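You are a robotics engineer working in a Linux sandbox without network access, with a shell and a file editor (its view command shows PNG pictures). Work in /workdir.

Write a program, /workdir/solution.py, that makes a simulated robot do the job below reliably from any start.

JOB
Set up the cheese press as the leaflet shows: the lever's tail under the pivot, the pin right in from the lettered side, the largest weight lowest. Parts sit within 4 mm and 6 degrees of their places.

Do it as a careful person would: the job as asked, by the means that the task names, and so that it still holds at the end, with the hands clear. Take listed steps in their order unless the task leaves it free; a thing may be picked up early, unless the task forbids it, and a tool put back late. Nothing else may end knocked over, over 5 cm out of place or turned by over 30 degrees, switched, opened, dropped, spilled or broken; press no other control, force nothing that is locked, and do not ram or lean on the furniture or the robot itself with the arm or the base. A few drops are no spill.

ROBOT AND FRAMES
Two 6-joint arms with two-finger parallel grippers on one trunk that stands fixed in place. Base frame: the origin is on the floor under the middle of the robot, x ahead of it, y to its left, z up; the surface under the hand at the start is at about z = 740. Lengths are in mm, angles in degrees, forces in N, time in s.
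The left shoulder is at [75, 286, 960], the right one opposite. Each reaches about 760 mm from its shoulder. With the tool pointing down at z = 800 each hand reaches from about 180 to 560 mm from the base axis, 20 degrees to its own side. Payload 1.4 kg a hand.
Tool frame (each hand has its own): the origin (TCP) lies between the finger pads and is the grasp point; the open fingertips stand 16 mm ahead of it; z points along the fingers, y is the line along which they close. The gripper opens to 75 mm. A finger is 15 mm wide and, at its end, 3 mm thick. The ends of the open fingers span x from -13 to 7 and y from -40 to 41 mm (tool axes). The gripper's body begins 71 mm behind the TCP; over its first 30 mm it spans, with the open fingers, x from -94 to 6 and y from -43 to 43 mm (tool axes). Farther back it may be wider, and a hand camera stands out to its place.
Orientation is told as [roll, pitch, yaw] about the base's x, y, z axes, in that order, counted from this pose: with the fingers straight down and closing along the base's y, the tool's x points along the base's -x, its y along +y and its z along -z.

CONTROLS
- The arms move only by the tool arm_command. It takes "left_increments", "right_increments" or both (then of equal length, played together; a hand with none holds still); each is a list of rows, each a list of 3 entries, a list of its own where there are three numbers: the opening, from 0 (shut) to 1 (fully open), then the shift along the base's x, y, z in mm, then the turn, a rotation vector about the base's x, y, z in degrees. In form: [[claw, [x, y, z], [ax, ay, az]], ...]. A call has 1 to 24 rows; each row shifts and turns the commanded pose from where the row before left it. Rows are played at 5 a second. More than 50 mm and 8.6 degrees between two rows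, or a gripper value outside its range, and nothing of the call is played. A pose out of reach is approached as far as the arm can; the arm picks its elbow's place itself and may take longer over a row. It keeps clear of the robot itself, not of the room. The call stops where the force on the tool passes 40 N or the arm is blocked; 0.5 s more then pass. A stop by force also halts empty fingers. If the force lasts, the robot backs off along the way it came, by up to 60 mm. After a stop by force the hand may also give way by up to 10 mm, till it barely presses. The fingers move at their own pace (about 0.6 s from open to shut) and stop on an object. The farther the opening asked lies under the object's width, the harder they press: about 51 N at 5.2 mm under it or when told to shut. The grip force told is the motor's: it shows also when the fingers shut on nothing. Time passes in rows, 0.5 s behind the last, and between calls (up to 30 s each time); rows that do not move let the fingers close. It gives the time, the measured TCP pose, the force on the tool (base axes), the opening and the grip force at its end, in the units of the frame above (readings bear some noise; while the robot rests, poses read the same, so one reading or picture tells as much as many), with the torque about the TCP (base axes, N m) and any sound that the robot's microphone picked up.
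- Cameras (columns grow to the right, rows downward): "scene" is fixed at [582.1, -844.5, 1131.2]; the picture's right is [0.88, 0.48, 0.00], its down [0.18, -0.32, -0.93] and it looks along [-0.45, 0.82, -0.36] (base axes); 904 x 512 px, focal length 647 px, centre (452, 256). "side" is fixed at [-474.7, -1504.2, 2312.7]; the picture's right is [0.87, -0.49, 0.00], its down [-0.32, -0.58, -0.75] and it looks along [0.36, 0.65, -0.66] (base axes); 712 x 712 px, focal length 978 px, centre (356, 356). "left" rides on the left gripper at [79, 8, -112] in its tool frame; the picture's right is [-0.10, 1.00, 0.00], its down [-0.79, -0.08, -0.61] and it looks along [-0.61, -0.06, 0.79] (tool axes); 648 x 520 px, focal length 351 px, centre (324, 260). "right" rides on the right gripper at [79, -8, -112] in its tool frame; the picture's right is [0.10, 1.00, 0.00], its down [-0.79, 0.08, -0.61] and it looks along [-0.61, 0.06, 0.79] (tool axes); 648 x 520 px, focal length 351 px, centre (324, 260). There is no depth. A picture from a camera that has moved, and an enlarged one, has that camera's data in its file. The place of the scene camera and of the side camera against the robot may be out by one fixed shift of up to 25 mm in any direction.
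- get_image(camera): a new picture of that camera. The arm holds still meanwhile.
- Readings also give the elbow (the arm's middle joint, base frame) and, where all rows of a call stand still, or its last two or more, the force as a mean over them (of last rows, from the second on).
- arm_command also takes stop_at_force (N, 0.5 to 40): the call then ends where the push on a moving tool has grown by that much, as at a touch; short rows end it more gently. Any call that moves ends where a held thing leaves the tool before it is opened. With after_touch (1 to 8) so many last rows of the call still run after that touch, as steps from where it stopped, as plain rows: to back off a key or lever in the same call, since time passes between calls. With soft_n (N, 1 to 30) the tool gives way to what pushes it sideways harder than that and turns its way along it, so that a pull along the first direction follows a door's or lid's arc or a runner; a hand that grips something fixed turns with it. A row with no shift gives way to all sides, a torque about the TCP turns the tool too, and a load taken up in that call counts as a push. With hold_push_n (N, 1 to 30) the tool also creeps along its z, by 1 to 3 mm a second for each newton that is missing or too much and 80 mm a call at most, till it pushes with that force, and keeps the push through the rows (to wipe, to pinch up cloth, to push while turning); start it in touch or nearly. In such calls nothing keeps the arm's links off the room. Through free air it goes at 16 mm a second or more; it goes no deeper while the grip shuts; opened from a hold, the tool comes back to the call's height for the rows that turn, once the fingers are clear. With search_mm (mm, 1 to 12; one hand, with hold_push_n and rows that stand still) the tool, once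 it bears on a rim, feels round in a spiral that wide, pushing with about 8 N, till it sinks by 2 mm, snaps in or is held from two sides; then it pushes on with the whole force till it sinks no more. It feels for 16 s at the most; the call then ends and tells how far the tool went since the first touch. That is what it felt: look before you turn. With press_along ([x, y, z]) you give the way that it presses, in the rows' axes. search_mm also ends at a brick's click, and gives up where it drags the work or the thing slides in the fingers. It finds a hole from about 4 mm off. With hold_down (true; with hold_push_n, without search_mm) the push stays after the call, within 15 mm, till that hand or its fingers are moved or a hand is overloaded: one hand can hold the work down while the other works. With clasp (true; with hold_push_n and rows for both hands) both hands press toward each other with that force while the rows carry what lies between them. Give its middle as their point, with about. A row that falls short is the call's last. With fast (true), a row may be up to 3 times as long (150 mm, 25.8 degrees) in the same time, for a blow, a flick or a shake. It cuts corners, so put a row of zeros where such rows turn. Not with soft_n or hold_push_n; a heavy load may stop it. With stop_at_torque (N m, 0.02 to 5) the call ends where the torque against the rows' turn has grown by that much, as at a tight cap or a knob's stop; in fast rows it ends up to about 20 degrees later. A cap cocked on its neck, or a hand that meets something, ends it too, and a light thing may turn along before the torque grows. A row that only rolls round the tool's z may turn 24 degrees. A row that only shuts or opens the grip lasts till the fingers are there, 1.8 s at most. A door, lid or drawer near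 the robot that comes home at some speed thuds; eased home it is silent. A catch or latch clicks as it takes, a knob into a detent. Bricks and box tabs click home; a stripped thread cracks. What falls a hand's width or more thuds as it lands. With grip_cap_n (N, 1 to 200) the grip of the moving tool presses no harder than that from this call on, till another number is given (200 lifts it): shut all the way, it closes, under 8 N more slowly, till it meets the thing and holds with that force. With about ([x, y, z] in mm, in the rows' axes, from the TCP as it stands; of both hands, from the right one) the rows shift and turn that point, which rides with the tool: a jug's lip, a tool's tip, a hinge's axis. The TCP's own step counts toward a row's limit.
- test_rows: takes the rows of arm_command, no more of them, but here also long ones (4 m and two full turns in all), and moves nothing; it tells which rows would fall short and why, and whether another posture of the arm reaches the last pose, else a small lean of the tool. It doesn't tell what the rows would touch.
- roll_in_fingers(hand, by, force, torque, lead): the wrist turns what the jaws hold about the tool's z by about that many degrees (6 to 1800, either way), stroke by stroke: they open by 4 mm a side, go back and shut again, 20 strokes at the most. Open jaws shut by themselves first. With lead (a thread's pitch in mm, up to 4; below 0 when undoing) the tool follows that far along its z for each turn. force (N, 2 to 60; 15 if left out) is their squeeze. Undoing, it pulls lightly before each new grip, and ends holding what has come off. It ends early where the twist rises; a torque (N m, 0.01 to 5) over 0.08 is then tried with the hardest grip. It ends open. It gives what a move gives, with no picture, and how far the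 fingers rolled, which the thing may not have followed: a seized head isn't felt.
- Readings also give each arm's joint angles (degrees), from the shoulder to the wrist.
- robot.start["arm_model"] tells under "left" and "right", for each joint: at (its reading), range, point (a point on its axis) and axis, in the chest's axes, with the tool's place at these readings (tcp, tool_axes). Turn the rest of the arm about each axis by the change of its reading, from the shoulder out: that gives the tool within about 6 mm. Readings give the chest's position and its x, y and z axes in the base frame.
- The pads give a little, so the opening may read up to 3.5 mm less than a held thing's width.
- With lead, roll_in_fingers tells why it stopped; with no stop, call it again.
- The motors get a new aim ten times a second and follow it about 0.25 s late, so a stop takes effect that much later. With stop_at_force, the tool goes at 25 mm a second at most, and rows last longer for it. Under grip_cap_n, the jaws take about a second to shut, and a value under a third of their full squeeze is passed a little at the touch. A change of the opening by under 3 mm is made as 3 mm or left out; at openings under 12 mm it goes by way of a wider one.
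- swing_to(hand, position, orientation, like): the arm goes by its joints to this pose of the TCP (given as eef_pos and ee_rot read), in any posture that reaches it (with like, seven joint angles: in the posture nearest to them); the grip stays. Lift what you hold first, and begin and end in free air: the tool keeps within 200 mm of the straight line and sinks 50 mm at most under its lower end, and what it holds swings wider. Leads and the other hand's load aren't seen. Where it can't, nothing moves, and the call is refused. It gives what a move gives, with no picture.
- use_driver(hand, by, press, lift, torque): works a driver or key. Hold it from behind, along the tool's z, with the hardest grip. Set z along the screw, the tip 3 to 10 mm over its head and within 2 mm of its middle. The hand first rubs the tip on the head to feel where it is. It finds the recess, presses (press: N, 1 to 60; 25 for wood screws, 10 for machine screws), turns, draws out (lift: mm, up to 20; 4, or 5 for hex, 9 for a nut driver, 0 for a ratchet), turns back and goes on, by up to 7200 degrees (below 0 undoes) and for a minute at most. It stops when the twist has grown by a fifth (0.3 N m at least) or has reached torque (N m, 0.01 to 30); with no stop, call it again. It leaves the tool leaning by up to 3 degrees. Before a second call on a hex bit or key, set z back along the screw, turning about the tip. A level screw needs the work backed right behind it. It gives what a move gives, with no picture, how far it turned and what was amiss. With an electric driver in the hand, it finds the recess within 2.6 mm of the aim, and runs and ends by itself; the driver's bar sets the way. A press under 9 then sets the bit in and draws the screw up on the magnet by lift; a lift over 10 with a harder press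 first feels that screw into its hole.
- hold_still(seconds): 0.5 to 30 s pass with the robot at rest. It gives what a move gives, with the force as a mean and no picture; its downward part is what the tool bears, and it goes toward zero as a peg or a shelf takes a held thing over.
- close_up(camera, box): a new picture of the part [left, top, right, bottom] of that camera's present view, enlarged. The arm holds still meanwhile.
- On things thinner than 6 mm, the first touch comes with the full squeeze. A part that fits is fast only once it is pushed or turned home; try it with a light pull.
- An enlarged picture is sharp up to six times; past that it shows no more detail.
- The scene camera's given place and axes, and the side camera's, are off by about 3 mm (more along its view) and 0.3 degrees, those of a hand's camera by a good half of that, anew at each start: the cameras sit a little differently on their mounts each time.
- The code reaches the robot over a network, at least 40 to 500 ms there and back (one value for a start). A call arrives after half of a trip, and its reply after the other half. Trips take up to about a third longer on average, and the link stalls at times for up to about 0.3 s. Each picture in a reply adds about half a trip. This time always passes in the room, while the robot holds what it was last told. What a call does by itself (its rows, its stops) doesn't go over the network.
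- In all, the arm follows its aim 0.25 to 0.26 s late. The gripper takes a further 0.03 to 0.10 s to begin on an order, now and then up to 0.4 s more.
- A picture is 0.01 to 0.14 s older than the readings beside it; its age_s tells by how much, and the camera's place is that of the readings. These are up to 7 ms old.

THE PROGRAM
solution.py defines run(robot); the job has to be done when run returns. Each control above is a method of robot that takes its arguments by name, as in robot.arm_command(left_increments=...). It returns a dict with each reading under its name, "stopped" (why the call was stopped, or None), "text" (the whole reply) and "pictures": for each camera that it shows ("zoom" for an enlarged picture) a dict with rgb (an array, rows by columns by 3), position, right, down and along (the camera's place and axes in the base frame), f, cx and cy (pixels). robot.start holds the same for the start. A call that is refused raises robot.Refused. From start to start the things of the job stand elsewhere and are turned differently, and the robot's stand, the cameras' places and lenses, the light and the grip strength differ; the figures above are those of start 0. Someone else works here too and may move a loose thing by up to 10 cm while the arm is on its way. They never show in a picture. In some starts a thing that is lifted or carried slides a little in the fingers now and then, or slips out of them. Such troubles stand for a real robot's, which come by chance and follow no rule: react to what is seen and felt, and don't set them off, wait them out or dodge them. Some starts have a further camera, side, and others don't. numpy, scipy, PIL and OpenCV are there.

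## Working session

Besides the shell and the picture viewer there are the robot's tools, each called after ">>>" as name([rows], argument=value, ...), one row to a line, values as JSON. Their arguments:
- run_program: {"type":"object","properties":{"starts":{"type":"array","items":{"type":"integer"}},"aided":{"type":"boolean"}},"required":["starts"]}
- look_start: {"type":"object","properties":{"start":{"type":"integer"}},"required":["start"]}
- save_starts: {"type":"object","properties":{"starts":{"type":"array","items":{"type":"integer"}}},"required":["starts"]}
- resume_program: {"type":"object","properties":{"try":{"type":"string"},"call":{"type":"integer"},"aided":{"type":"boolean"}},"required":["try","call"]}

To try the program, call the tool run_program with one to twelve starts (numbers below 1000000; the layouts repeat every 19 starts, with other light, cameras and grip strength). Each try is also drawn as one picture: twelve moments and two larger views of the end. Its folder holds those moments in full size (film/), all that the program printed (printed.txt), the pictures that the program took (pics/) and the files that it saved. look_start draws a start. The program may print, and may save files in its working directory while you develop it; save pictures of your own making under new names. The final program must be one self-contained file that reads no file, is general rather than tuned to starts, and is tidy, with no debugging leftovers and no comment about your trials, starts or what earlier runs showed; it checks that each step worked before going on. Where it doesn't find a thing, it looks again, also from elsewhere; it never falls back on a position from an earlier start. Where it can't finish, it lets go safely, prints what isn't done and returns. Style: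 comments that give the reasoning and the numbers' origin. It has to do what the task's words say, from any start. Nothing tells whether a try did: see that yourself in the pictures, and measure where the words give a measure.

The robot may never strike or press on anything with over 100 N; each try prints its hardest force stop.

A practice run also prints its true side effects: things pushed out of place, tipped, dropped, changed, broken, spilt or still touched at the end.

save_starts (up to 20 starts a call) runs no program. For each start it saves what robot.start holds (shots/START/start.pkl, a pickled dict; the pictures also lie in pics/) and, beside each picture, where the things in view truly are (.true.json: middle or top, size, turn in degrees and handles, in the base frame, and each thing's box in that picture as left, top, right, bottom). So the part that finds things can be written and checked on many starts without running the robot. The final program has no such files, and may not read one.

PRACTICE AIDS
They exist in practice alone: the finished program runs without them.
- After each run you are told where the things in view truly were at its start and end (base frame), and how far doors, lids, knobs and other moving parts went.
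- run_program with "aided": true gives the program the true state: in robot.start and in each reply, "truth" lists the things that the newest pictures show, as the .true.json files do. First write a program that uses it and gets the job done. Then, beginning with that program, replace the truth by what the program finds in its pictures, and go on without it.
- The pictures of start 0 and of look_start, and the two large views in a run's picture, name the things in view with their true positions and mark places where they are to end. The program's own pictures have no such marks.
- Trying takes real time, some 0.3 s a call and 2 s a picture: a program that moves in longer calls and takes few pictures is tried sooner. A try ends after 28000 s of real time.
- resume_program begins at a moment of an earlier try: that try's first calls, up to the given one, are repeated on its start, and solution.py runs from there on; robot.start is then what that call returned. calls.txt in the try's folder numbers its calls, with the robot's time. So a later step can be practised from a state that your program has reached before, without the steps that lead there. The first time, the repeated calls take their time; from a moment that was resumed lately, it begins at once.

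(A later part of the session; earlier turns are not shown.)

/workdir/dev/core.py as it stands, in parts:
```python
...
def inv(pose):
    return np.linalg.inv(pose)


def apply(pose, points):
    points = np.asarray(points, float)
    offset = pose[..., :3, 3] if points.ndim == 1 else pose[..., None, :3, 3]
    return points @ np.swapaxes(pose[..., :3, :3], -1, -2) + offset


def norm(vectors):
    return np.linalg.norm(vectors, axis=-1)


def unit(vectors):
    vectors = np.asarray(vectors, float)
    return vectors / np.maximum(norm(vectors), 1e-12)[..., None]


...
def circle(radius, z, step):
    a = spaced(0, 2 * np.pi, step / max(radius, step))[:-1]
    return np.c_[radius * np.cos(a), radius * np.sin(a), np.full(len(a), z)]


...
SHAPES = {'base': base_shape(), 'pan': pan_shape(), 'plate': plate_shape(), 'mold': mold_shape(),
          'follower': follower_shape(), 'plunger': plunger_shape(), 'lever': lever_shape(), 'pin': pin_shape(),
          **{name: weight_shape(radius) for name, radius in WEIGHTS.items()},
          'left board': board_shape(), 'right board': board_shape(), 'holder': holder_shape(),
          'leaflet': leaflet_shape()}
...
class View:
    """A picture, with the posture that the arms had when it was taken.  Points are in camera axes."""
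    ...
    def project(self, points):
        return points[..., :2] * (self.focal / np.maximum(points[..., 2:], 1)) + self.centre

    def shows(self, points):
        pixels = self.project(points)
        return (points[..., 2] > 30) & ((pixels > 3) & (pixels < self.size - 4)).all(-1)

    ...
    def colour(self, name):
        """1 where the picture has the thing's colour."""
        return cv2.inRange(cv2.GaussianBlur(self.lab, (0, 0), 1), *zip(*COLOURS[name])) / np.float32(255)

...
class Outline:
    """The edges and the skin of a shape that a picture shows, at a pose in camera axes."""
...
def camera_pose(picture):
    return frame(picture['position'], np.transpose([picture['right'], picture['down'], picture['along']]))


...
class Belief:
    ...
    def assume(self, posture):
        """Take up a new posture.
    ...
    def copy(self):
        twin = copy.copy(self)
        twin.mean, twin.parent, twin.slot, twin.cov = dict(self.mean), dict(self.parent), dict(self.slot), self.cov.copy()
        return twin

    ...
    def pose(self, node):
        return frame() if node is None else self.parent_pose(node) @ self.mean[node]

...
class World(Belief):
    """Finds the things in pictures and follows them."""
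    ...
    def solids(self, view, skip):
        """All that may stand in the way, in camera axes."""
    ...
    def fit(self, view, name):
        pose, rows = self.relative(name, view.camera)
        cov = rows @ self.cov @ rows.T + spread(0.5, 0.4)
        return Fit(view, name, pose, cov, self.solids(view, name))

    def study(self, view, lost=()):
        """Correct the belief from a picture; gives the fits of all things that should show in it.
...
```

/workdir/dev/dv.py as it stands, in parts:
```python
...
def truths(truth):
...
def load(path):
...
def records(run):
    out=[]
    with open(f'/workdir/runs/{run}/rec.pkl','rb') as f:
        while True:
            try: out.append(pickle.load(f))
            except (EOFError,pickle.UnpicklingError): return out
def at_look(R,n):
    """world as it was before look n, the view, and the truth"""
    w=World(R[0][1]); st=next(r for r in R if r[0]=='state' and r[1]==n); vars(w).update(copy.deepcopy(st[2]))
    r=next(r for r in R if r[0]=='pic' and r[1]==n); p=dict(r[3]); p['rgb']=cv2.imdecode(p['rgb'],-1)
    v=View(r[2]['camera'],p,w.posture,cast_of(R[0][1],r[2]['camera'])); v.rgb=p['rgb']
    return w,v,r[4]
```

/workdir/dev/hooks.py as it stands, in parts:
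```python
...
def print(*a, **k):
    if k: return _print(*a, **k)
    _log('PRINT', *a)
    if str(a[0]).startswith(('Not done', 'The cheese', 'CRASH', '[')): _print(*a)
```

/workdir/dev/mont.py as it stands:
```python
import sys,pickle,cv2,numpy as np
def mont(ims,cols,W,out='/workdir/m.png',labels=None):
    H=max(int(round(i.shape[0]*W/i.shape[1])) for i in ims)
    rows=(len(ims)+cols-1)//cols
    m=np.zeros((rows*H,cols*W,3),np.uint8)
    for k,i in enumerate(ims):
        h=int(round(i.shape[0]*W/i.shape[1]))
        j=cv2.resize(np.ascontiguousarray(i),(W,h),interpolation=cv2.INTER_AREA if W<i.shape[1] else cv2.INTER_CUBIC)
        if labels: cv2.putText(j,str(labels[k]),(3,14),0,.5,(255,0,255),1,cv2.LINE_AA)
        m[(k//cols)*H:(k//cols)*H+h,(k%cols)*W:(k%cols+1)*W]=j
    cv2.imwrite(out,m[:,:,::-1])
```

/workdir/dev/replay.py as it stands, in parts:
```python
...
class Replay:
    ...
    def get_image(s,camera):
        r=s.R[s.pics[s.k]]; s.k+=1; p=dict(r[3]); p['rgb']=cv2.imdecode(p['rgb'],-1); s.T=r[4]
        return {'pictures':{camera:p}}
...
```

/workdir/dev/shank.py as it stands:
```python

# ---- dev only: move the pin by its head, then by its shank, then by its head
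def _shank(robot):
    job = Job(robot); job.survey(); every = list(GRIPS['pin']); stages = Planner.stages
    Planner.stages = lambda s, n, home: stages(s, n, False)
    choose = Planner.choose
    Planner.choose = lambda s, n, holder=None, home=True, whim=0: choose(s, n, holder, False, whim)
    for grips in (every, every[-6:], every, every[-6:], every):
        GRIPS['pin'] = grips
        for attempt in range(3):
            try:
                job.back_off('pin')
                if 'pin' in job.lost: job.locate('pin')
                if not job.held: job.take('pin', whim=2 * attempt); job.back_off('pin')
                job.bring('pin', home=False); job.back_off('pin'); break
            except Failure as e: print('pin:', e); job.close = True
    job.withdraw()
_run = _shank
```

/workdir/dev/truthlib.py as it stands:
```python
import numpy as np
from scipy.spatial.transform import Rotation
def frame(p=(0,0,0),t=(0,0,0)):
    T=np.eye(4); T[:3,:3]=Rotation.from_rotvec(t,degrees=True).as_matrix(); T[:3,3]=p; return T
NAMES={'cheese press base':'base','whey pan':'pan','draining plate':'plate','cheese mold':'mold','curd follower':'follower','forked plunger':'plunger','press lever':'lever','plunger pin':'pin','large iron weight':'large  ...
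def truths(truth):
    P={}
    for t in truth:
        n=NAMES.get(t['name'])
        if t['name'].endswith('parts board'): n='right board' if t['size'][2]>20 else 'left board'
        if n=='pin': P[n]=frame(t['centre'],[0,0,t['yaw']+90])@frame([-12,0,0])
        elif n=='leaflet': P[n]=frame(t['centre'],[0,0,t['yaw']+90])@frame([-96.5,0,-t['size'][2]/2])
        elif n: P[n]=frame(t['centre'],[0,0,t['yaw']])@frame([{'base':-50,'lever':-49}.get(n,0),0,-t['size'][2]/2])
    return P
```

```bash
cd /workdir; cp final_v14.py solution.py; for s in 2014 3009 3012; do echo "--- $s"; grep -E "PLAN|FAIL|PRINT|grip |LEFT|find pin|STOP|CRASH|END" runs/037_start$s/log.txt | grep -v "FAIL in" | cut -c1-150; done
```

```text
--- 2014
 175  55.8 c25 find pin True (array([ 190.1, -414. ,  758.9]), 'tilt 1') [ 195. -417.  759.]
 289  55.8 c25 PLAN pin right cost 9.0 down [ 227.2 -392.6  759. ] pad [-11.    0.    1.7] lean -22
 326  93.2 c31 PRINT pin: the pin is not where it was
 332  98.9 c33 find pin False  [ 195. -417.  759.]
 334  98.9 c34 find pin False  [ 195. -417.  759.]
 344 107.6 c37 find pin True (array([ 192. , -414.2,  759. ]), 'tilt 1') [ 195. -417.  759.]
 349 107.6 c37 PLAN pin right cost 9.7 down [ 227.4 -392.3  759. ] pad [-13.    0.    1.7] lean -22
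 370 124.3 c44 PRINT pin: the pin is not where it was
 376 130.0 c46 find pin False  [ 195. -417.  759.]
 378 130.0 c47 find pin False  [ 195. -417.  759.]
 388 138.7 c50 find pin True (array([ 191.5, -414. ,  758.5]), 'tilt 1') [ 195. -417.  759.]
 392 138.7 c50 PLAN pin right cost 12.0 down [ 227.5 -392.3  759. ] pad [-13.    0.    1.7] lean -22
 411 154.5 c57 PRINT pin: the pin is not where it was
 417 160.3 c59 find pin False  [ 195. -417.  759.]
 419 160.3 c60 find pin False  [ 195. -417.  759.]
 429 169.1 c63 find pin True (array([ 191.3, -413.8,  758.1]), 'tilt 2') [ 195. -417.  759.]
 430 169.1 c63 PLAN pin right cost 14.7 down [ 227.6 -392.3  759. ] pad [18.   0.   1.7] lean -22
 458 188.6 c71  grip 0 -> 22.7
 462 190.6 c72  grip 24.8 -> 24.8
 462 190.6 c72 PRINT pin: the fingers missed the pin
 470 194.6 c75 PLAN pin right cost 17.9 down [ 227.6 -392.3  759. ] pad [18.   0.   1.7] lean -22
 492 208.8 c82  grip 0 -> 23.8
 496 210.8 c83  grip 24.8 -> 24.6
 496 210.8 c83 PRINT pin: the fingers missed the pin
 504 214.7 c86 PLAN pin right cost 18.6 down [ 227.7 -392.3  759. ] pad [18.   0.   1.7] lean -22
 539 233.3 c96  grip 0 -> 23.8
 544 234.8 c97  grip 24.8 -> 24.8
 544 234.8 c97 PRINT pin: the fingers missed the pin
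 557 238.8 c100 PLAN pin right cost 8.7 down [ 227.6 -392.3  759. ] pad [-13.    0.    1.7] lean -22
 571 250.4 c106 PRINT pin: the pin is not where it was
 576 256.3 c108 find pin False  [ 195. -417.  759.]
 579 256.3 c109 find pin False  [ 195. -417.  759.]
 587 264.9 c112 find pin True (array([ 191.8, -414.2,  759. ]), 'tilt 1') [ 195. -417.  759.]
 591 264.9 c112 PLAN pin right cost 9.9 down [ 227.6 -392.3  759. ] pad [-15.    0.    1.7] lean -22
 611 281.3 c119 PRINT pin: the pin is not where it was
 616 286.9 c121 find pin False  [ 195. -417.  759.]
 618 286.9 c122 find pin False  [ 195. -417.  759.]
 627 295.6 c125 find pin True (array([ 191.3, -414. ,  758.4]), 'tilt 1') [ 195. -417.  759.]
 631 295.6 c125 PLAN pin right cost 11.6 down [ 227.6 -392.3  759. ] pad [-17.    0.    1.7] lean -22
 650 312.3 c133 PRINT pin: the pin is not where it was
 655 317.8 c135 find pin False  [ 195. -417.  759.]
 657 317.8 c136 find pin False  [ 195. -417.  759.]
 666 326.5 c139 find pin True (array([ 191.1, -413.9,  758.1]), 'tilt 1') [ 195. -417.  759.]
 667 326.5 c139 PLAN pin right cost 15.0 down [ 227.6 -392.3  759. ] pad [18.   0.   1.7] lean -22
 695 346.0 c147  grip 0 -> 23.8
 699 348.0 c148  grip 24.8 -> 24.6
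 699 348.0 c148 PRINT pin: the fingers missed the pin
 709 352.0 c151 PLAN pin right cost 19.3 down [ 227.6 -392.3  759. ] pad [18.   0.   1.5] lean -15
 756 373.1 c165  grip 0 -> 5.7
 769 377.1 c168 PLAN pin right cost 7.0 down [ 227.6 -392.4  759. ] pad [16.1 -0.   2.5] lean -15
 828 402.3 c183  grip 12.8 -> 12.7
 828 402.3 c183    LEFT pin true [ 387.5 -117.9   19. ] est-true [3.4 0.5 0.7]
 846 406.3 c186 PLAN pin right cost 7.3 down [ 384.6 -362.   759. ] pad [-11.    0.    1.5] lean -15
 871 428.7 c193  grip 0 -> 19.7
 884 432.7 c196 PLAN pin right cost 7.5 down [ 366.8 -173.2  771. ] pad [-11.2  -0.1   0.3] lean -15
 934 464.3 c210  grip 32.8 -> 32.7
 934 464.3 c210    LEFT pin true [185.3  33.   31. ] est-true [-1.1  0.4 -0.2]
 949 478.7 c215 END
--- 3009
 201  53.0 c25 find pin True (array([ 242.9, -416. ,  758.8]), 'tilt 1') [ 245. -417.  759.]
 228  53.0 c25 PLAN pin right cost 7.4 down [ 228.2 -395.6  759. ] pad [-11.    0.    1.6] lean -19
 267  95.2 c32  grip 0 -> 19.6
 279  99.2 c35 PLAN pin right cost 7.0 down [ 233.  -394.1  759. ] pad [-9.9 -0.1  1.9] lean -19
 324 119.3 c46  grip 32.8 -> 32.6
 324 119.3 c46    LEFT pin true [ 379.3 -117.4   19. ] est-true [-1.4 -0.6  1.1]
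 334 123.2 c49 PLAN pin right cost 13.1 down [ 327.4 -371.1  759. ] pad [18.   0.   0.8] lean -0
 355 138.8 c56  grip 0 -> 5.8
 370 142.7 c59 PLAN pin right cost 7.1 down [ 327.5 -371.1  759. ] pad [17.9 -0.1 -0.1] lean 0
 418 164.9 c70  grip 12.8 -> 12.8
 418 164.9 c70    LEFT pin true [355.5 -23.7  19. ] est-true [-1.4 -0.8  0.6]
 428 168.8 c73 PLAN pin right cost 13.1 down [ 233.4 -393.4  759. ] pad [18.   0.   0.8] lean -0
 457 187.7 c83  grip 0 -> 5.8
 469 191.6 c86 PLAN pin right cost 7.1 down [ 233.4 -393.4  759. ] pad [20.  -0.   0.4] lean 0
 517 214.2 c97  grip 12.8 -> 12.8
 517 214.2 c97    LEFT pin true [ 378.3 -117.4   19. ] est-true [-1.2 -0.5  0.7]
 526 218.1 c100 PLAN pin right cost 13.1 down [ 327.7 -370.8  759. ] pad [18.   0.   0.8] lean -0
 547 234.6 c109  grip 0 -> 5.8
 559 238.5 c112 PLAN pin right cost 7.1 down [ 327.7 -370.8  759. ] pad [16.9 -0.   0.5] lean -0
 600 260.1 c123  grip 12.8 -> 12.8
 600 260.1 c123    LEFT pin true [354.4 -22.7  19. ] est-true [-0.8 -0.5  1. ]
 609 264.0 c126 PLAN pin right cost 13.1 down [ 233.6 -393.4  759. ] pad [18.   0.   0.8] lean -0
 629 278.9 c133  grip 0 -> 5.8
 643 282.8 c136 PLAN pin right cost 7.1 down [ 233.6 -393.4  759. ] pad [18.3 -0.   0.4] lean 0
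 688 305.2 c147  grip 12.8 -> 12.8
 688 305.2 c147    LEFT pin true [ 378.3 -117.4   19. ] est-true [-1.1 -0.5  0.8]
 701 317.1 c152 END
--- 3012
 164  57.6 c24 find pin True (array([ 344.6, -315.6,  759.7]), 'tilt 0') [ 345. -317.  759.]
 217  57.6 c24 PLAN pin right cost 7.0 down [ 360.8 -294.2  759. ] pad [-11.    0.    0.8] lean -0
 261 103.1 c31  grip 0 -> 19.6
 275 107.3 c34 PLAN pin right cost 7.0 down [ 362.1 -294.2  759. ] pad [-11.8  -0.    0.4] lean -0
 347 136.5 c48  grip 32.8 -> 32.6
 347 136.5 c48    LEFT pin true [ -59.5 -383.1   19. ] est-true [-1.2  2.1  3.1]
 357 140.6 c51 PRINT pin: no hand can reach the pin and bring it on
 367 147.5 c54 PRINT pin: no hand can reach the pin and bring it on
 376 154.2 c57 PRINT pin: no hand can reach the pin and bring it on
 402 160.9 c60 PLAN pin right cost 7.1 down [ 382.3 -278.7  759. ] pad [-11.    0.    2.2] lean 12
 437 193.7 c67  grip 0 -> 19.4
 452 197.8 c70 PLAN pin right cost 7.0 down [ 380.2 -275.3  759. ] pad [-11.6   0.    1.1] lean 12
 511 226.0 c81  grip 32.8 -> 32.5
 511 226.0 c81    LEFT pin true [ -40.6 -366.6   19. ] est-true [-1.   1.2  0.6]
 520 230.2 c84 PLAN pin right cost 13.0 down [ 347.8 -271.   759. ] pad [18.   0.   0.8] lean -0
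 541 247.8 c91  grip 0 -> 5.8
 555 252.0 c94 PLAN pin right cost 7.0 down [ 410.9 -271.   759. ] pad [16.8  0.   0.7] lean -1
 595 271.0 c104  grip 12.8 -> 12.7
 595 271.0 c104    LEFT pin true [ -11.1 -365.1   19. ] est-true [-0.7 -0.1 -0.2]
 613 275.1 c107 PLAN pin right cost 7.1 down [ 416.9 -247.1  759. ] pad [-13.    0.    0.8] lean -0
 639 299.9 c114  grip 0 -> 19.4
 652 304.0 c117 PLAN pin right cost 7.0 down [ 417.  -247.1  759. ] pad [-12.7   0.    1.3] lean 0
 701 327.2 c127  grip 32.8 -> 32.5
 701 327.2 c127    LEFT pin true [  -1.8 -340.2   19. ] est-true [-0.5  0.2  0.2]
 714 338.6 c131 END
```

```bash
cd /workdir; sed -n '/c25 PLAN/,/c44 PRINT/p' runs/037_start2014/log.txt | cut -c1-200 | head -40; cd dev; cat > t92.py <<'EOF'
"""t92.py RUN part n n n: crops round a part in these pictures, with the outline of the belief before"""
from dv import *
R=records(sys.argv[1]); name=sys.argv[2].replace('_',' '); ims=[]
for n in map(int,sys.argv[3:]):
    w,v,T=at_look(R,n); w.assume(v.posture); f=w.fit(v,name); o=Outline(v,SHAPES[name],f.pose,w.solids(v,name))
    print(n,v.camera,'quality %.2f share %.2f'%(f.quality,f.share))
    c=v.project(apply(f.pose,SHAPES[name].middle)[None])[0]; r=int(1.5*SHAPES[name].radius*v.focal/norm(f.pose[:3,3]))
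    k=330/(2*r); M=np.array([[k,0,165-k*c[0]],[0,k,165-k*c[1]]]); im=cv2.warpAffine(v.rgb,M,(330,330),flags=cv2.INTER_CUBIC); ov=im.copy()
    for u in v.project(o.points)@M[:,:2].T+M[:,2]: cv2.circle(ov,(int(u[0]*16),int(u[1]*16)),12,(255,0,0),-1,cv2.LINE_AA,4)
    col=cv2.warpAffine(np.float32(v.colour(name)),M,(330,330)); ims.append(np.vstack([im,ov,np.dstack([np.uint8(255*col.clip(0,1))]*3)]))
cv2.imwrite('/workdir/m.png',np.hstack(ims)[...,::-1])
EOF
```

```text
 289  55.8 c25 PLAN pin right cost 9.0 down [ 227.2 -392.6  759. ] pad [-11.    0.    1.7] lean -22
 319  89.6 c27 look#10 r mold:0.85 large:0.73 base:0.41! pin:0.82
 323  93.2 c29 look#11 r mold:0.81
 323  93.2 c29    wide pin 6.0 False
 324  93.2 c30 zoom#12 r large:0.51
 324  93.2 c30    wide pin 1.0 False
 326  93.2 c31 zoom#13 s 
 326  93.2 c31    glanced true [ 417.4 -154.4   19. ] est-true [-1.5  1.1 -0.5]
 326  93.2 c31    wide pin 1.0 False
 326  93.2 c31 FAIL in take the pin is not where it was
 326  93.2 c31 PRINT pin: the pin is not where it was
 330  98.9 c32 == locate pin
 332  98.9 c33 look#14 r mold:0.76 large:0.69 base:0.39!
 332  98.9 c33 find pin False  [ 195. -417.  759.]
 334  98.9 c34 zoom#15 s 
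 334  98.9 c34 find pin False  [ 195. -417.  759.]
 343 107.6 c37 look#16 r rightB:0.84 mold:0.74 plung:0.56 follo:0.62 large:0.77 mediu:0.77 leafl:0.63 small:0.71 base:0.71 holde:0.50!
 344 107.6 c37 find pin True (array([ 192. , -414.2,  759. ]), 'tilt 1') [ 195. -417.  759.]
 344 107.6 c37 == take pin
 349 107.6 c37 PLAN pin right cost 9.7 down [ 227.4 -392.3  759. ] pad [-13.    0.    1.7] lean -22
 362 120.8 c40 look#17 r mold:0.85 large:0.69 pin:0.69 base:0.35!
 367 124.3 c42 look#18 r mold:0.80
 367 124.3 c42    wide pin 6.0 False
 368 124.3 c43 zoom#19 r 
 368 124.3 c43    wide pin 1.0 False
 370 124.3 c44 zoom#20 s 
 370 124.3 c44    glanced true [ 417.4 -154.4   19. ] est-true [-1.4  1.4 -0.3]
 370 124.3 c44    wide pin 1.0 False
 370 124.3 c44 FAIL in take the pin is not where it was
 370 124.3 c44 PRINT pin: the pin is not where it was
```

```bash
cd /workdir; cat src/d_view.py
```

```text
# ---------------------------------------------------------------------------------------- pictures

def thinned(rows, count):
    """At most so many rows, evenly chosen."""
    return rows[np.linspace(0, len(rows) - 1, min(count, len(rows))).astype(int)]


def hidden(points, eye, solids):
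    """Which points the solids (shape, pose, margin) hide from the eye."""
    result = np.zeros(len(points), bool)
    for shape, pose, margin in solids:
        middle, rays = apply(pose, shape.middle) - eye, unit(points - eye)
        near = ~result & (norm(np.cross(rays, middle)) < shape.radius + margin)
        if near.any():
            into = inv(pose)
            result[near] = shape.hides(apply(into, points[near]), apply(into, eye), margin)
    return result


class View:
    """A picture, with the posture that the arms had when it was taken.  Points are in camera axes."""
    FAINT = 1.5     # a slope of so many Lab units a pixel counts as half an edge; grain stays under 1

    def __init__(self, camera, picture, posture, cast=1.0):
        self.camera, self.posture = camera + ' camera', posture
        self.focal, self.centre = picture['f'], np.array([picture['cx'], picture['cy']]) - 0.5
        self.lab = cv2.cvtColor(np.float32(picture['rgb'] / cast / 255).clip(0, 1), cv2.COLOR_RGB2Lab)
        self.size = np.array(self.lab.shape[1::-1])

    def project(self, points):
        return points[..., :2] * (self.focal / np.maximum(points[..., 2:], 1)) + self.centre

    def shows(self, points):
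        pixels = self.project(points)
        return (points[..., 2] > 30) & ((pixels > 3) & (pixels < self.size - 4)).all(-1)

    @staticmethod
    def read(image, pixels, border=cv2.BORDER_CONSTANT):
        """The image's values at rows of pixels."""
        pixels = pixels.astype(np.float32)
        return np.concatenate([cv2.remap(image, pixels[i:i + 30000], None, cv2.INTER_LINEAR, borderMode=border)
                               for i in range(0, len(pixels), 30000)])

    @lru_cache(maxsize=4)
    def smooth(self, blur):
        """The picture blurred, with hue counting for more than shade."""
        return cv2.GaussianBlur(self.lab * np.float32([1, 1.5, 1.5]), (0, 0), blur)

    @lru_cache(maxsize=12)
    def field(self, blur):
        """Edge direction as cosine and sine of its double angle, of length 1 at a clear edge."""
        image = self.smooth(0.6 * blur)
        u, v = cv2.Sobel(image, -1, 1, 0) / 8, cv2.Sobel(image, -1, 0, 1) / 8
        power = (u * u + v * v).sum(2, keepdims=True) + self.FAINT ** 2 * min(1, 2.5 / blur) ** 2
        field = np.dstack([(u * u - v * v).sum(2), (2 * u * v).sum(2)]) / power
        return cv2.GaussianBlur(field, (0, 0), 0.5 * blur)

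    @lru_cache(maxsize=9)
    def colour(self, name):
        """1 where the picture has the thing's colour."""
        return cv2.inRange(cv2.GaussianBlur(self.lab, (0, 0), 1), *zip(*COLOURS[name])) / np.float32(255)

    def edge_near(self, pixels, normals, reach):
        """Offset along each normal of the nearest clear edge, and its clearness from 0 to 1."""
        blur = max(0.7, round(reach / 4, 1))
        steps = np.linspace(-reach, reach, 21)
        along, across = normals[:, None, ::-1] * [blur, -blur], normals[:, None] * blur
        line = pixels[:, None] + steps[:, None] * normals[:, None]
        rise = sum(sign * self.read(self.smooth(blur), line + sign * across + k * along, cv2.BORDER_REPLICATE)
                   for sign in (1, -1) for k in (-2, 0, 2))
        rise = norm(rise) / 3
        before, at, after = rise[:, :-2], rise[:, 1:-1], rise[:, 2:]
        clear = ((at >= before) & (at > after)) * at ** 2 / (at ** 2 + (4 * self.FAINT) ** 2)
        best = np.arange(len(at)), (clear * np.exp(-2 * (steps[1:-1] / reach) ** 2)).argmax(1)
        vertex = 0.5 * (before - after)[best] / np.minimum((before - 2 * at + after)[best], -1e-6)
        return steps[1:-1][best[1]] + reach / 10 * vertex.clip(-1, 1), clear[best]


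class Outline:
    """The edges and the skin of a shape that a picture shows, at a pose in camera axes."""

    def __init__(self, view, shape, pose, solids=(), count=400):
        edges = shape.edges_from(inv(pose)[:3, 3])
        points, tangents = apply(pose, edges[:, :3]), edges[:, 3:6] @ pose[:3, :3].T
        strides = view.project(points + shape.FINE * tangents) - view.project(points)
        length = np.cumsum(norm(strides) * view.shows(points))
        self.spacing = max(3.0, length[-1] / count)
        keep = np.flatnonzero(np.diff(length // self.spacing, prepend=0))
        eye, itself = np.zeros(3), (shape, pose, -0.3)
        keep = keep[~hidden(points[keep], eye, [itself, *solids])]
        self.points, self.weights = points[keep], edges[keep, 6]
        self.across = self.weights * (abs(edges[keep, 3]) < 0.7)    # of the edges that do not run along x
        self.normals = unit(strides[keep, ::-1] * [-1, 1])
        self.doubled = np.c_[self.normals[:, 0] ** 2 - self.normals[:, 1] ** 2, 2 * self.normals.prod(1)]
        self.length = self.spacing * self.weights.sum()     # in pixels
        skin = apply(pose, thinned(shape.paint, count // 2))
        skin = skin[~hidden(skin, eye, [itself])]
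        self.skin = skin[view.shows(skin) & ~hidden(skin, eye, solids)]
        self.share = len(self.skin) / max(len(skin), 1)     # so much of the shape is in plain view
        self.view, self.origin = view, pose[:3, 3]

    def reach(self):
        """How far the edges spread across the line of sight; their size in the picture tells their distance."""
        middle = self.points.mean(0)
        return norm(np.cross(self.points - middle, unit(middle))).max()

    def slopes(self, points):
        """How the pixels of points move with a shift and a turn of the shape: (n, 2, 6)."""
        x, y, z = points.T
        pinhole = np.moveaxis([[1 / z, 0 * z, -x / z ** 2], [0 * z, 1 / z, -y / z ** 2]], 2, 0) * self.view.focal
        return np.dstack([pinhole, np.radians(np.cross((points - self.origin)[:, None], pinhole))])

    def normal_slopes(self):
        return np.einsum('ni,nij->nj', self.normals, self.slopes(self.points))

    def edge_score(self, pixels, blur, mask=None):
        """From -1 to 1: how well the edges, put at each row of pixels, lie along those of the picture."""
        blur = 2 ** (round(2 * np.log2(max(blur, 1))) / 2)      # in half octaves, so that fields can be reused
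        field, weights = self.view.read(self.view.field(blur), pixels), self.weights / self.weights.sum()
        if mask is None:
            return field.reshape(len(pixels), -1) @ (self.doubled * weights[:, None]).ravel()
        seen = self.view.read(mask, pixels)
        return (np.einsum('pnk,nk->pn', field, self.doubled) * seen) @ weights / np.sqrt(np.maximum(seen @ weights, 0.2))


class Fit:
    """A thing's pose in camera axes, fitted to a picture from a guess with a covariance."""
    LEAST = 40      # pixels of edge that a fit needs

    def __init__(self, view, name, guess, cov, solids):
        self.view, self.name, self.solids = view, name, solids
        self.pose, self.quality = guess, 0.0
        self.shape = solids_shape(name, view)
        if self.search(cov) and self.refine(guess, np.linalg.inv(cov)):
            self.judge()

    def trace(self, count):
        self.outline = Outline(self.view, self.shape, self.pose, self.solids, count)
        self.length, self.share = self.outline.length, self.outline.share
        return self.length > self.LEAST

    def search(self, cov):
        """Try poses at random, then ever closer round the best ones in an ever sharper picture."""
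        if not self.trace(300):
            return False
        view, outline, random = self.view, self.outline, np.random.default_rng(0)
        root = np.linalg.cholesky(cov)
        _, spreads, axes = np.linalg.svd(outline.normal_slopes() @ root, full_matrices=False)
        spreads, root = spreads / np.sqrt(len(outline.points)), root @ axes.T
        skin = thinned(outline.skin, 30)
        points = np.vstack([outline.points, skin])
        pixels, slopes = view.project(points), (outline.slopes(points) @ root).reshape(-1, len(spreads))
        blur, n = np.clip(spreads[0] / 2.5, 1.4, 8), len(outline.points)
        tries = 1.4 * random.normal(size=(int(np.clip(150 * np.prod(1 + spreads / blur), 400, 5000)), len(spreads)))
        for blur in np.maximum(blur / 1.6 ** np.arange(2 + int(np.log(blur / 1.4) / np.log(1.6))), 1.4):
            moved = pixels + (tries @ slopes.T).reshape(len(tries), -1, 2)
            score = outline.edge_score(moved[:, :n], blur) - 0.004 * (tries ** 2).sum(1)
            if len(skin):
                score += 0.2 * view.read(view.colour(self.name), moved[:, n:]).mean(1)
            best = tries[np.argsort(-score)[:25]]
            jitter = random.normal(size=(24, *best.shape)) * np.minimum(0.6, 0.5 * blur / (spreads + 1e-9))
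            tries = np.vstack([best, *(best + jitter)])
        self.pose = nudged(self.pose, root @ best[0])
        return True

    def refine(self, guess, stiffness):
        """Pull the outline onto the nearest edges; keep the equations for the filter."""
        for reach in (4, 3, 2.5, 2.5):
            if not self.trace(500):
                return False
            outline = self.outline
            # Edges are found to half a pixel, and the models are true to 0.25 mm.
            noise = np.hypot(0.5, 0.25 * self.view.focal / np.median(outline.points[:, 2]))
            reach *= max(1, noise / 0.8)
            offsets, clear = self.view.edge_near(self.view.project(outline.points), outline.normals, reach)
            weights = outline.weights * clear / (1 + (2.5 * offsets / reach) ** 2) ** 2
            # Neighbours along an edge err alike, so all points together count as 40 at the most.
            weights = np.sqrt(weights / (1 + weights.sum() / 40))[:, None] / noise
            rows = np.linalg.qr(weights * np.c_[outline.normal_slopes(), offsets], mode='r')
            self.slopes, self.offsets, self.at = rows[:6, :6], rows[:6, 6], self.pose
            pull = self.slopes.T @ self.offsets - stiffness @ difference(guess, self.pose)
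            self.pose = nudged(self.pose, np.linalg.solve(self.slopes.T @ self.slopes + stiffness, pull))
        self.met = clear * np.exp(-(offsets / (2 * noise)) ** 2)
        return True

    def judge(self):
        view, outline = self.view, self.outline
        self.edges = np.average(self.met, weights=outline.weights)
        self.aligned = outline.edge_score(view.project(outline.points)[None], 1.4)[0]
        self.colour = view.read(view.colour(self.name), view.project(outline.skin)[None]).mean() if len(outline.skin) > 4 else 0.5
        self.quality = (self.edges + self.aligned) / 2 * min(1, 0.6 + self.colour)

    def telling(self):
        """The lever's bar fits anywhere along itself and either way round; only its spike and its ends tell."""
        across = self.outline.across
        return self.name != 'lever' or across.sum() * self.outline.spacing > 100 and self.met @ across > 0.45 * across.sum()


def solids_shape(name, view):
    return hand_shape(view.posture[name][1]) if name in HANDS else SHAPES[name]
```

```bash
cd /workdir/dev; OMP_NUM_THREADS=1 python3 t92.py 037_start2014 pin 10 11 12 17 18; ls ../runs/037_start2014/pics | head -30 | tr '\n' ' '
```

```text
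10 right camera quality 0.83 share 0.00
11 right camera quality 0.00 share 0.00
12 right camera quality 0.00 share 0.00
17 right camera quality 0.70 share 0.00
18 right camera quality 0.00 share 0.00
000_left.json 000_left.png 000_right.json 000_right.png 000_scene.json 000_scene.png 000_side.json 000_side.png 005_right.json 005_right.png 009_right.json 009_right.png 012_right.json 012_right.png 014_right.json 014_right.png 020_left.json 020_left.png 024_left.json 024_left.png 026_left.json 026_left.png 029_left.json 029_left.png 033_scene.json 033_scene.png 036_right.json 036_right.png 038_right.json 038_right.png 
```

View /workdir/m.png

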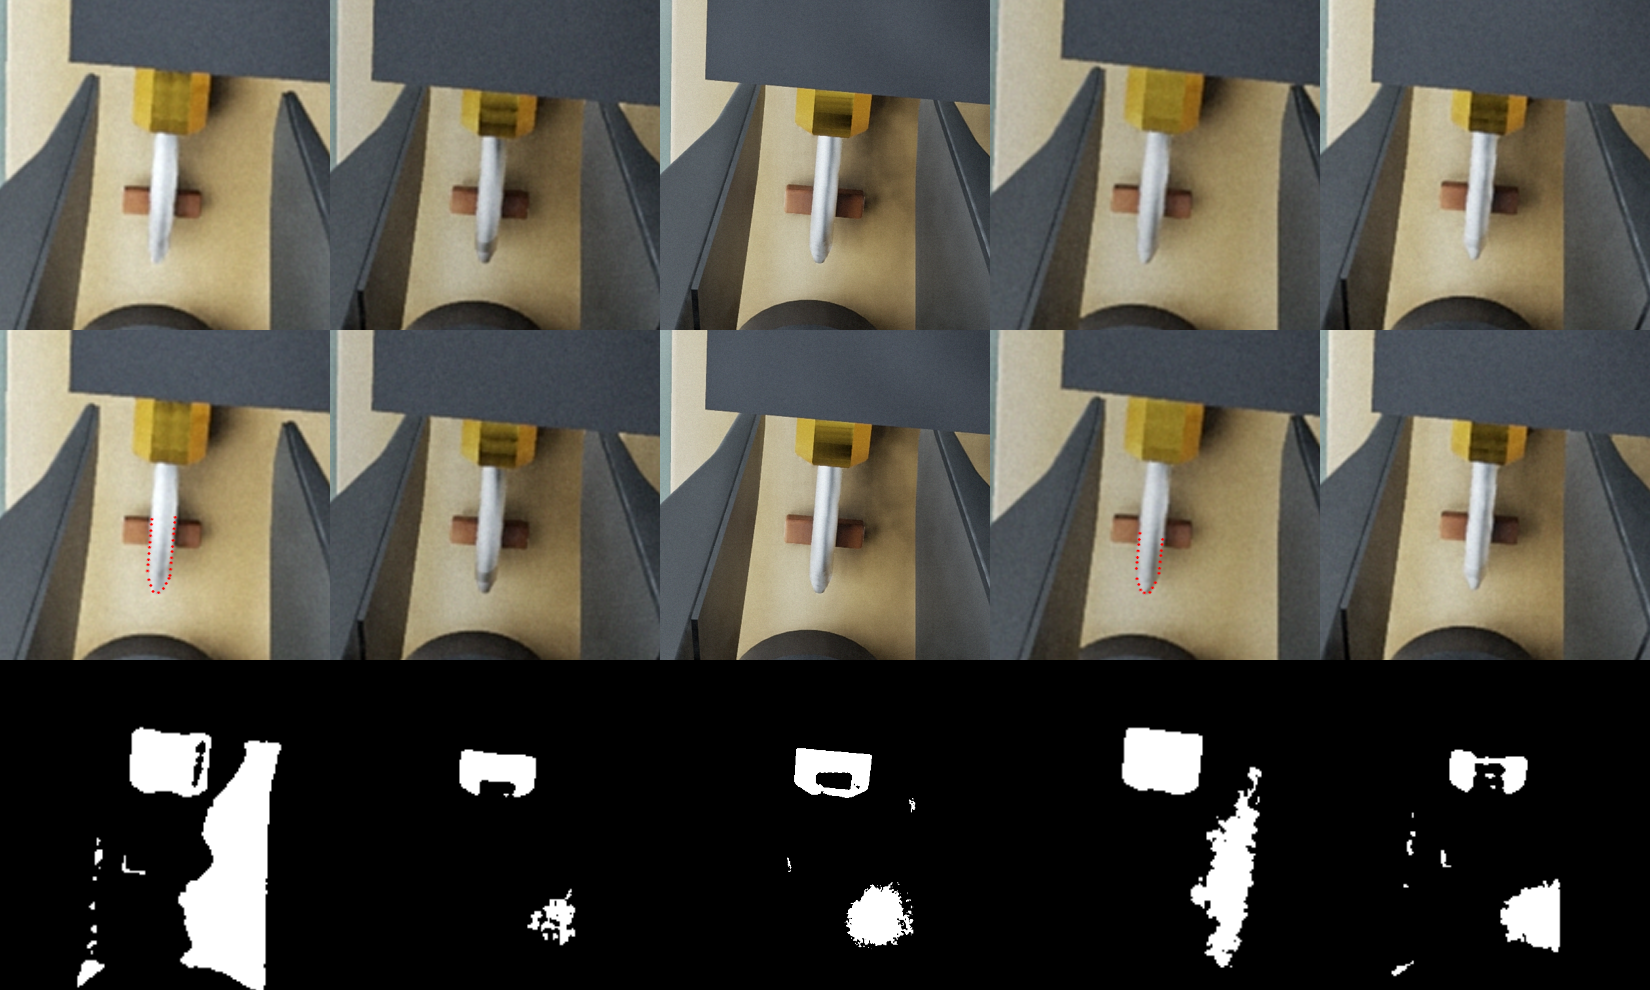

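```bash
cd /workdir/dev; cat > t93.py <<'EOF'
from dv import *
np.set_printoptions(suppress=True,precision=1,linewidth=200)
R=records(sys.argv[1]); rays=[]; ims=[]
for n in map(int,sys.argv[2:]):
    w,v,T=at_look(R,n); w.assume(v.posture); cam=w.pose(v.camera); im=v.rgb.copy()
    for box,col in ((([-140,-450,-160],[140,450,-95]),(255,0,0)),(([-162,-472,-182],[162,472,-73]),(0,255,0))):
        (x0,y0,z0),(x1,y1,z1)=box
        for a,b in (([x1,y0,z1],[x1,y1,z1]),([x1,y0,z0],[x1,y1,z0]),([x0,y0,z1],[x1,y0,z1])):
            P=apply(inv(cam)@w.chest,np.linspace(a,b,300)); P=P[v.shows(P)]
            for u in v.project(P): cv2.circle(im,(int(u[0]),int(u[1])),1,col,-1)
    print(n,cam[:3,3],'tool',w.pose('right')[:3,3]); ims.append(im)
cv2.imwrite('/workdir/m.png',np.hstack(ims)[...,::-1])
EOF
OMP_NUM_THREADS=1 python3 t93.py 037_start2014 10 11
```

```text
10 [ 148.7 -419.1  949. ] tool [ 182.6 -411.8  817. ]
11 [ 148.7 -419.2  923.8] tool [ 182.1 -413.1  791.7]
```

View /workdir/m.png

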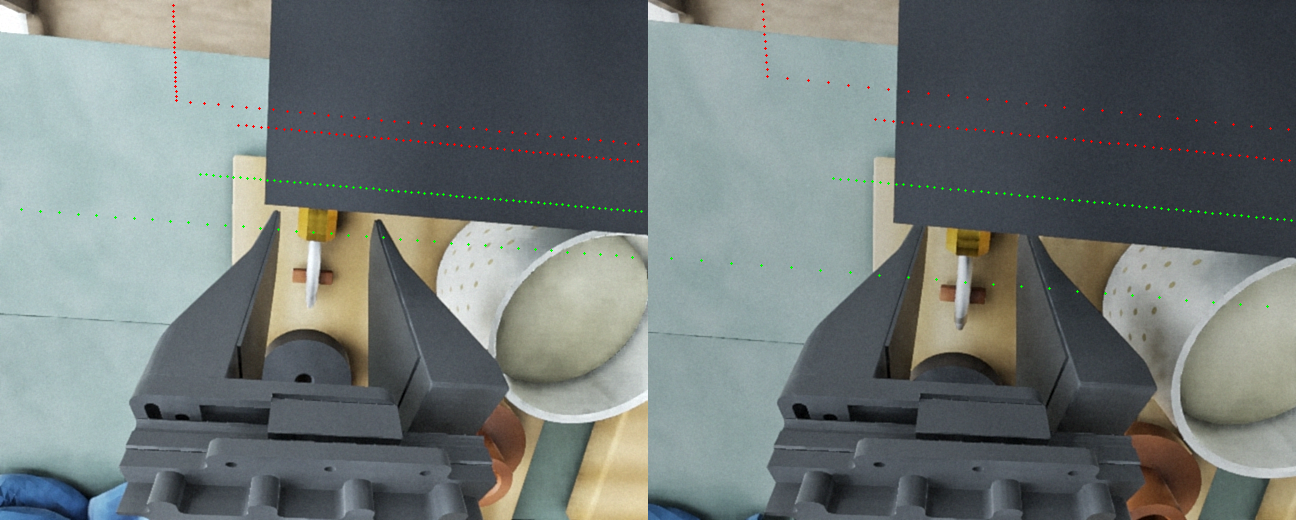

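```bash
cd /workdir/dev; cat > t94.py <<'EOF'
from dv import *
np.set_printoptions(suppress=True,precision=1,linewidth=200)
R=records('037_start2014'); A=np.zeros((3,3)); b=np.zeros(3); rays=[]
for n in [r[1] for r in R if r[0]=='state'][:60]:
    w,v,T=at_look(R,n)
    if v.camera!='right camera' or v.focal>400: continue
    w.assume(v.posture); w.study(v); cam=w.pose(v.camera)
    g=v.project(apply(inv(cam),np.array([[160.,-430,830]])))[0]
    if not(20<g[0]<620 and 20<g[1]<500) or cam[0,3]>175: continue
    L=v.lab; dark=((L[...,0]<38)&(L[...,2]<2)).astype(np.uint8); dark=cv2.morphologyEx(dark,cv2.MORPH_OPEN,np.ones((25,25)))
    k,lab=cv2.connectedComponents(dark); m=lab==lab[5,560]
    if not lab[5,560]: continue
    ys,xs=np.nonzero(m); i=(ys-2*xs).argmax(); u=np.array([xs[i],ys[i]])
    d=unit(cam[:3,:3]@np.r_[(u-v.centre)/v.focal,1]); o=cam[:3,3]
    print(n,o,u,[ (o+d*(z-o[2])/d[2])[:2] for z in (790,830,865)]); rays.append((o,d))
EOF
OMP_NUM_THREADS=1 python3 t94.py | head -30; python3 - <<'EOF'
import cv2
im=cv2.imread('/workdir/start0/pics/000_side.png'); s=cv2.imread('/workdir/start0/pics/000_scene.png')
a=cv2.resize(im[150:450,150:550],None,fx=2,fy=2,interpolation=cv2.INTER_CUBIC); b=cv2.resize(s,None,fx=600/512,fy=600/512)[:, :800]
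import numpy as np; cv2.imwrite('/workdir/m.png',np.hstack([a,b]))
EOF
```

```text
10 [ 147.5 -421.2  948.6] [269 113] [array([ 133.1, -439.4]), array([ 136.8, -434.8]), array([ 139.9, -430.8])]
11 [ 147.8 -417.7  925.1] [248 220] [array([ 174.2, -442.9]), array([ 166.4, -435.5]), array([ 159.5, -429. ])]
14 [ 150.1 -420.2  969. ] [282 182] [array([ 166.2, -437.5]), array([ 162.6, -433.7]), array([ 159.4, -430.3])]
17 [ 146.6 -420.3  948.4] [261 204] [array([ 170.3, -438.1]), array([ 164.3, -433.6]), array([ 159.1, -429.7])]
18 [ 145.8 -419.2  924.8] [258 216] [array([ 169.7, -441.1]), array([ 162.6, -434.6]), array([ 156.4, -428.9])]
21 [ 147.4 -421.2  969.5] [291 118] [array([ 133.1, -437.2]), array([ 136.3, -433.6]), array([ 139.1, -430.5])]
24 [ 149.2 -418.4  949.7] [257 198] [array([ 168. , -439.7]), array([ 163.3, -434.4]), array([ 159.2, -429.7])]
25 [ 150.2 -418.7  925.8] [257 205] [array([ 169. , -441.2]), array([ 163.5, -434.6]), array([ 158.6, -428.8])]
28 [ 150.  -419.9  970.2] [287 122] [array([ 136. , -437.5]), array([ 139.1, -433.6]), array([ 141.8, -430.2])]
42 [ 172.4 -425.   925.6] [282  58] [array([ 145.1, -436. ]), array([ 153.2, -432.7]), array([ 160.2, -429.9])]
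43 [ 173.6 -426.1  901.6] [361  12] [array([ 136.4, -413.5]), array([ 149.7, -418. ]), array([ 161.4, -421.9])]
47 [ 147.6 -423.9  952.5] [274 202] [array([ 166.7, -434.6]), array([ 162. , -431.9]), array([ 157.9, -429.7])]
48 [ 149.1 -423.9  925.1] [278 214] [array([ 170.9, -434. ]), array([ 164.5, -431. ]), array([ 158.8, -428.4])]
51 [ 150.4 -426.3  968.9] [297 183] [array([ 164.4, -431.7]), array([ 161.3, -430.5]), array([ 158.5, -429.4])]
54 [ 145.6 -420.3  947. ] [262 213] [array([ 170.3, -437.2]), array([ 164. , -432.9]), array([ 158.5, -429.1])]
55 [ 148.  -419.3  926.8] [297 219] [array([ 171.4, -425.4]), array([ 164.5, -423.7]), array([ 158.6, -422.1])]
58 [ 149.1 -421.3  971.7] [288 186] [array([ 165.2, -435.4]), array([ 161.7, -432.3]), array([ 158.6, -429.6])]
61 [ 143.1 -421.2  948.3] [265 219] [array([ 171.5, -436.7]), array([ 164.3, -432.8]), array([ 158. , -429.3])]
63 [ 144.1 -421.   925.8] [268 213] [array([ 166.7, -438.5]), array([ 160.1, -433.4]), array([ 154.3, -428.9])]
66 [ 144.9 -421.5  969.4] [288 200] [array([ 168.3, -435.5]), array([ 163.1, -432.4]), array([ 158.5, -429.7])]
```

View /workdir/m.png

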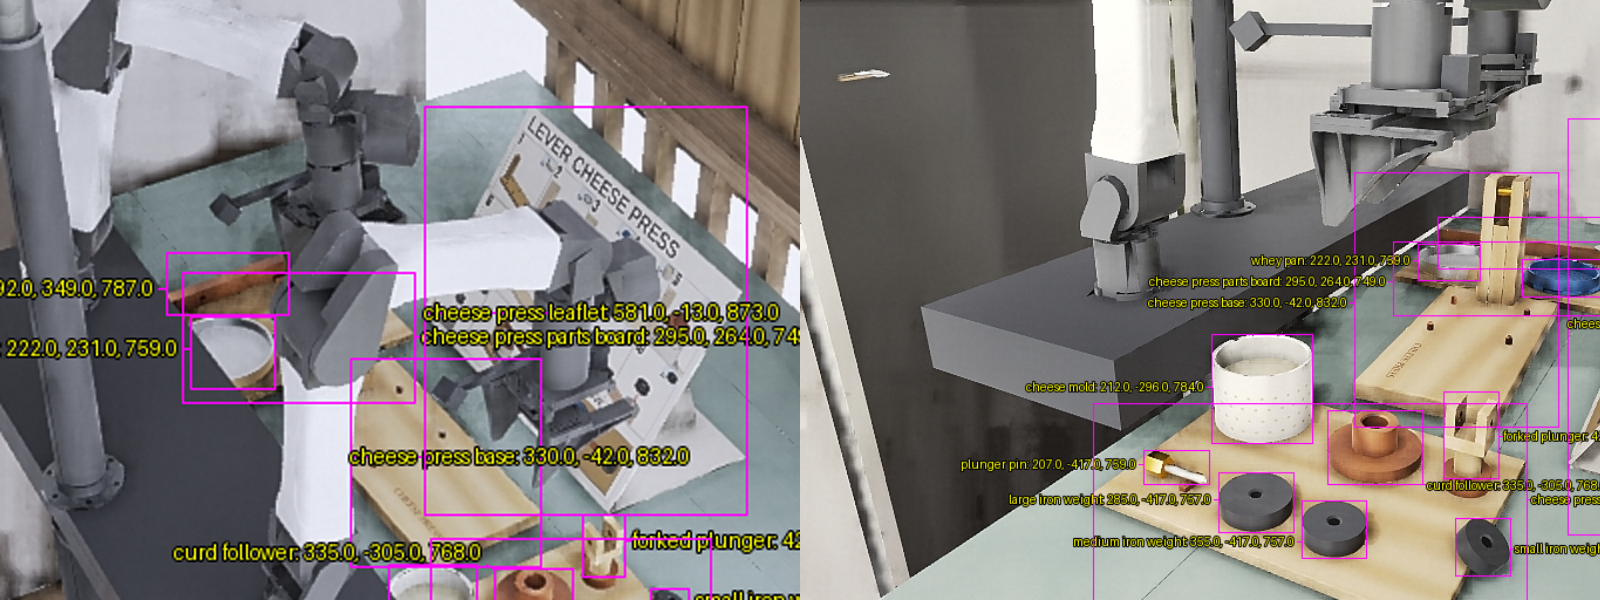

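```bash
cd /workdir/dev; cat > t95.py <<'EOF'
from replay import *
ims=[]
for run in sys.argv[1:]:
    r=Replay(run); w=World(r.start); w.mean,w.parent,w.slot,w.cov,w.posture=pickle.load(open(f'sv/sv_{run}.pkl','rb'))
    r.k=8; p=r.get_image('scene')['pictures']['scene']; v=View('scene',p,w.posture); cam=w.pose('scene camera'); k=2
    im=cv2.resize(p['rgb'],None,fx=k,fy=k,interpolation=cv2.INTER_CUBIC)
    C=np.array([[x,y,z] for x in(-160,160) for y in(-430,430) for z in(-155,-95)],float)
    for a in C:
        for b in C:
            if (a!=b).sum()==1:
                P=apply(inv(cam)@w.chest,np.linspace(a,b,int(norm(a-b)/12))); P=P[v.shows(P)]
                for u in (v.project(P)+.5)*k-.5: cv2.circle(im,(int(round(u[0])),int(round(u[1]))),1,(255,0,0),-1)
    P=apply(inv(cam)@w.chest,np.array([[160,-430,-125],[160,430,-125.]])); P=P[norm(P).argmin()]
    u=((v.project(P[None])[0]+.5)*k).astype(int); x0=np.clip(u[0]-260,0,im.shape[1]-520); y0=np.clip(u[1]-200,0,im.shape[0]-400)
    ims.append(im[y0:y0+400,x0:x0+520]); print(run,cam[:3,3],cam[:3,3]-camera_pose(p)[:3,3],w.pose('base')[:3,3]-truths(r.start['truth']).get('base',r.T.get('base'))[:3,3])
cv2.imwrite('/workdir/m.png',np.vstack([np.hstack(ims[:3]),np.hstack(ims[3:])])[...,::-1])
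EOF
OMP_NUM_THREADS=1 python3 t95.py 036_start0 036_start209 025_start102 025_start103 025_start105 025_start108
```

```text
036_start0 [ 577.  -829.7 1123.8] [-5.1 14.8 -7.4] [-1.3 -1.2  0.8]
036_start209 [ 725.6 -769.2 1142.1] [ 10.    1.8 -11.8] [-2.4  0.3  0.5]
025_start102 [ 589.6 -898.5 1159.4] [ -8.5 -13.5  -5.6] [-3.2  0.3  0.7]
025_start103 [ -21.6 -818.  1271.8] [ 12.8  -3.9 -13.1] [-3.1 -0.9  0.9]
025_start105 [  765.8 -1146.9  1267.3] [ 8.4 -1.3 -8.5] [-2.9 -0.2  0.4]
025_start108 [ 852.6 -774.  1136.5] [  7.8   7.7 -10.9] [-2.1 -0.5  0.4]
```

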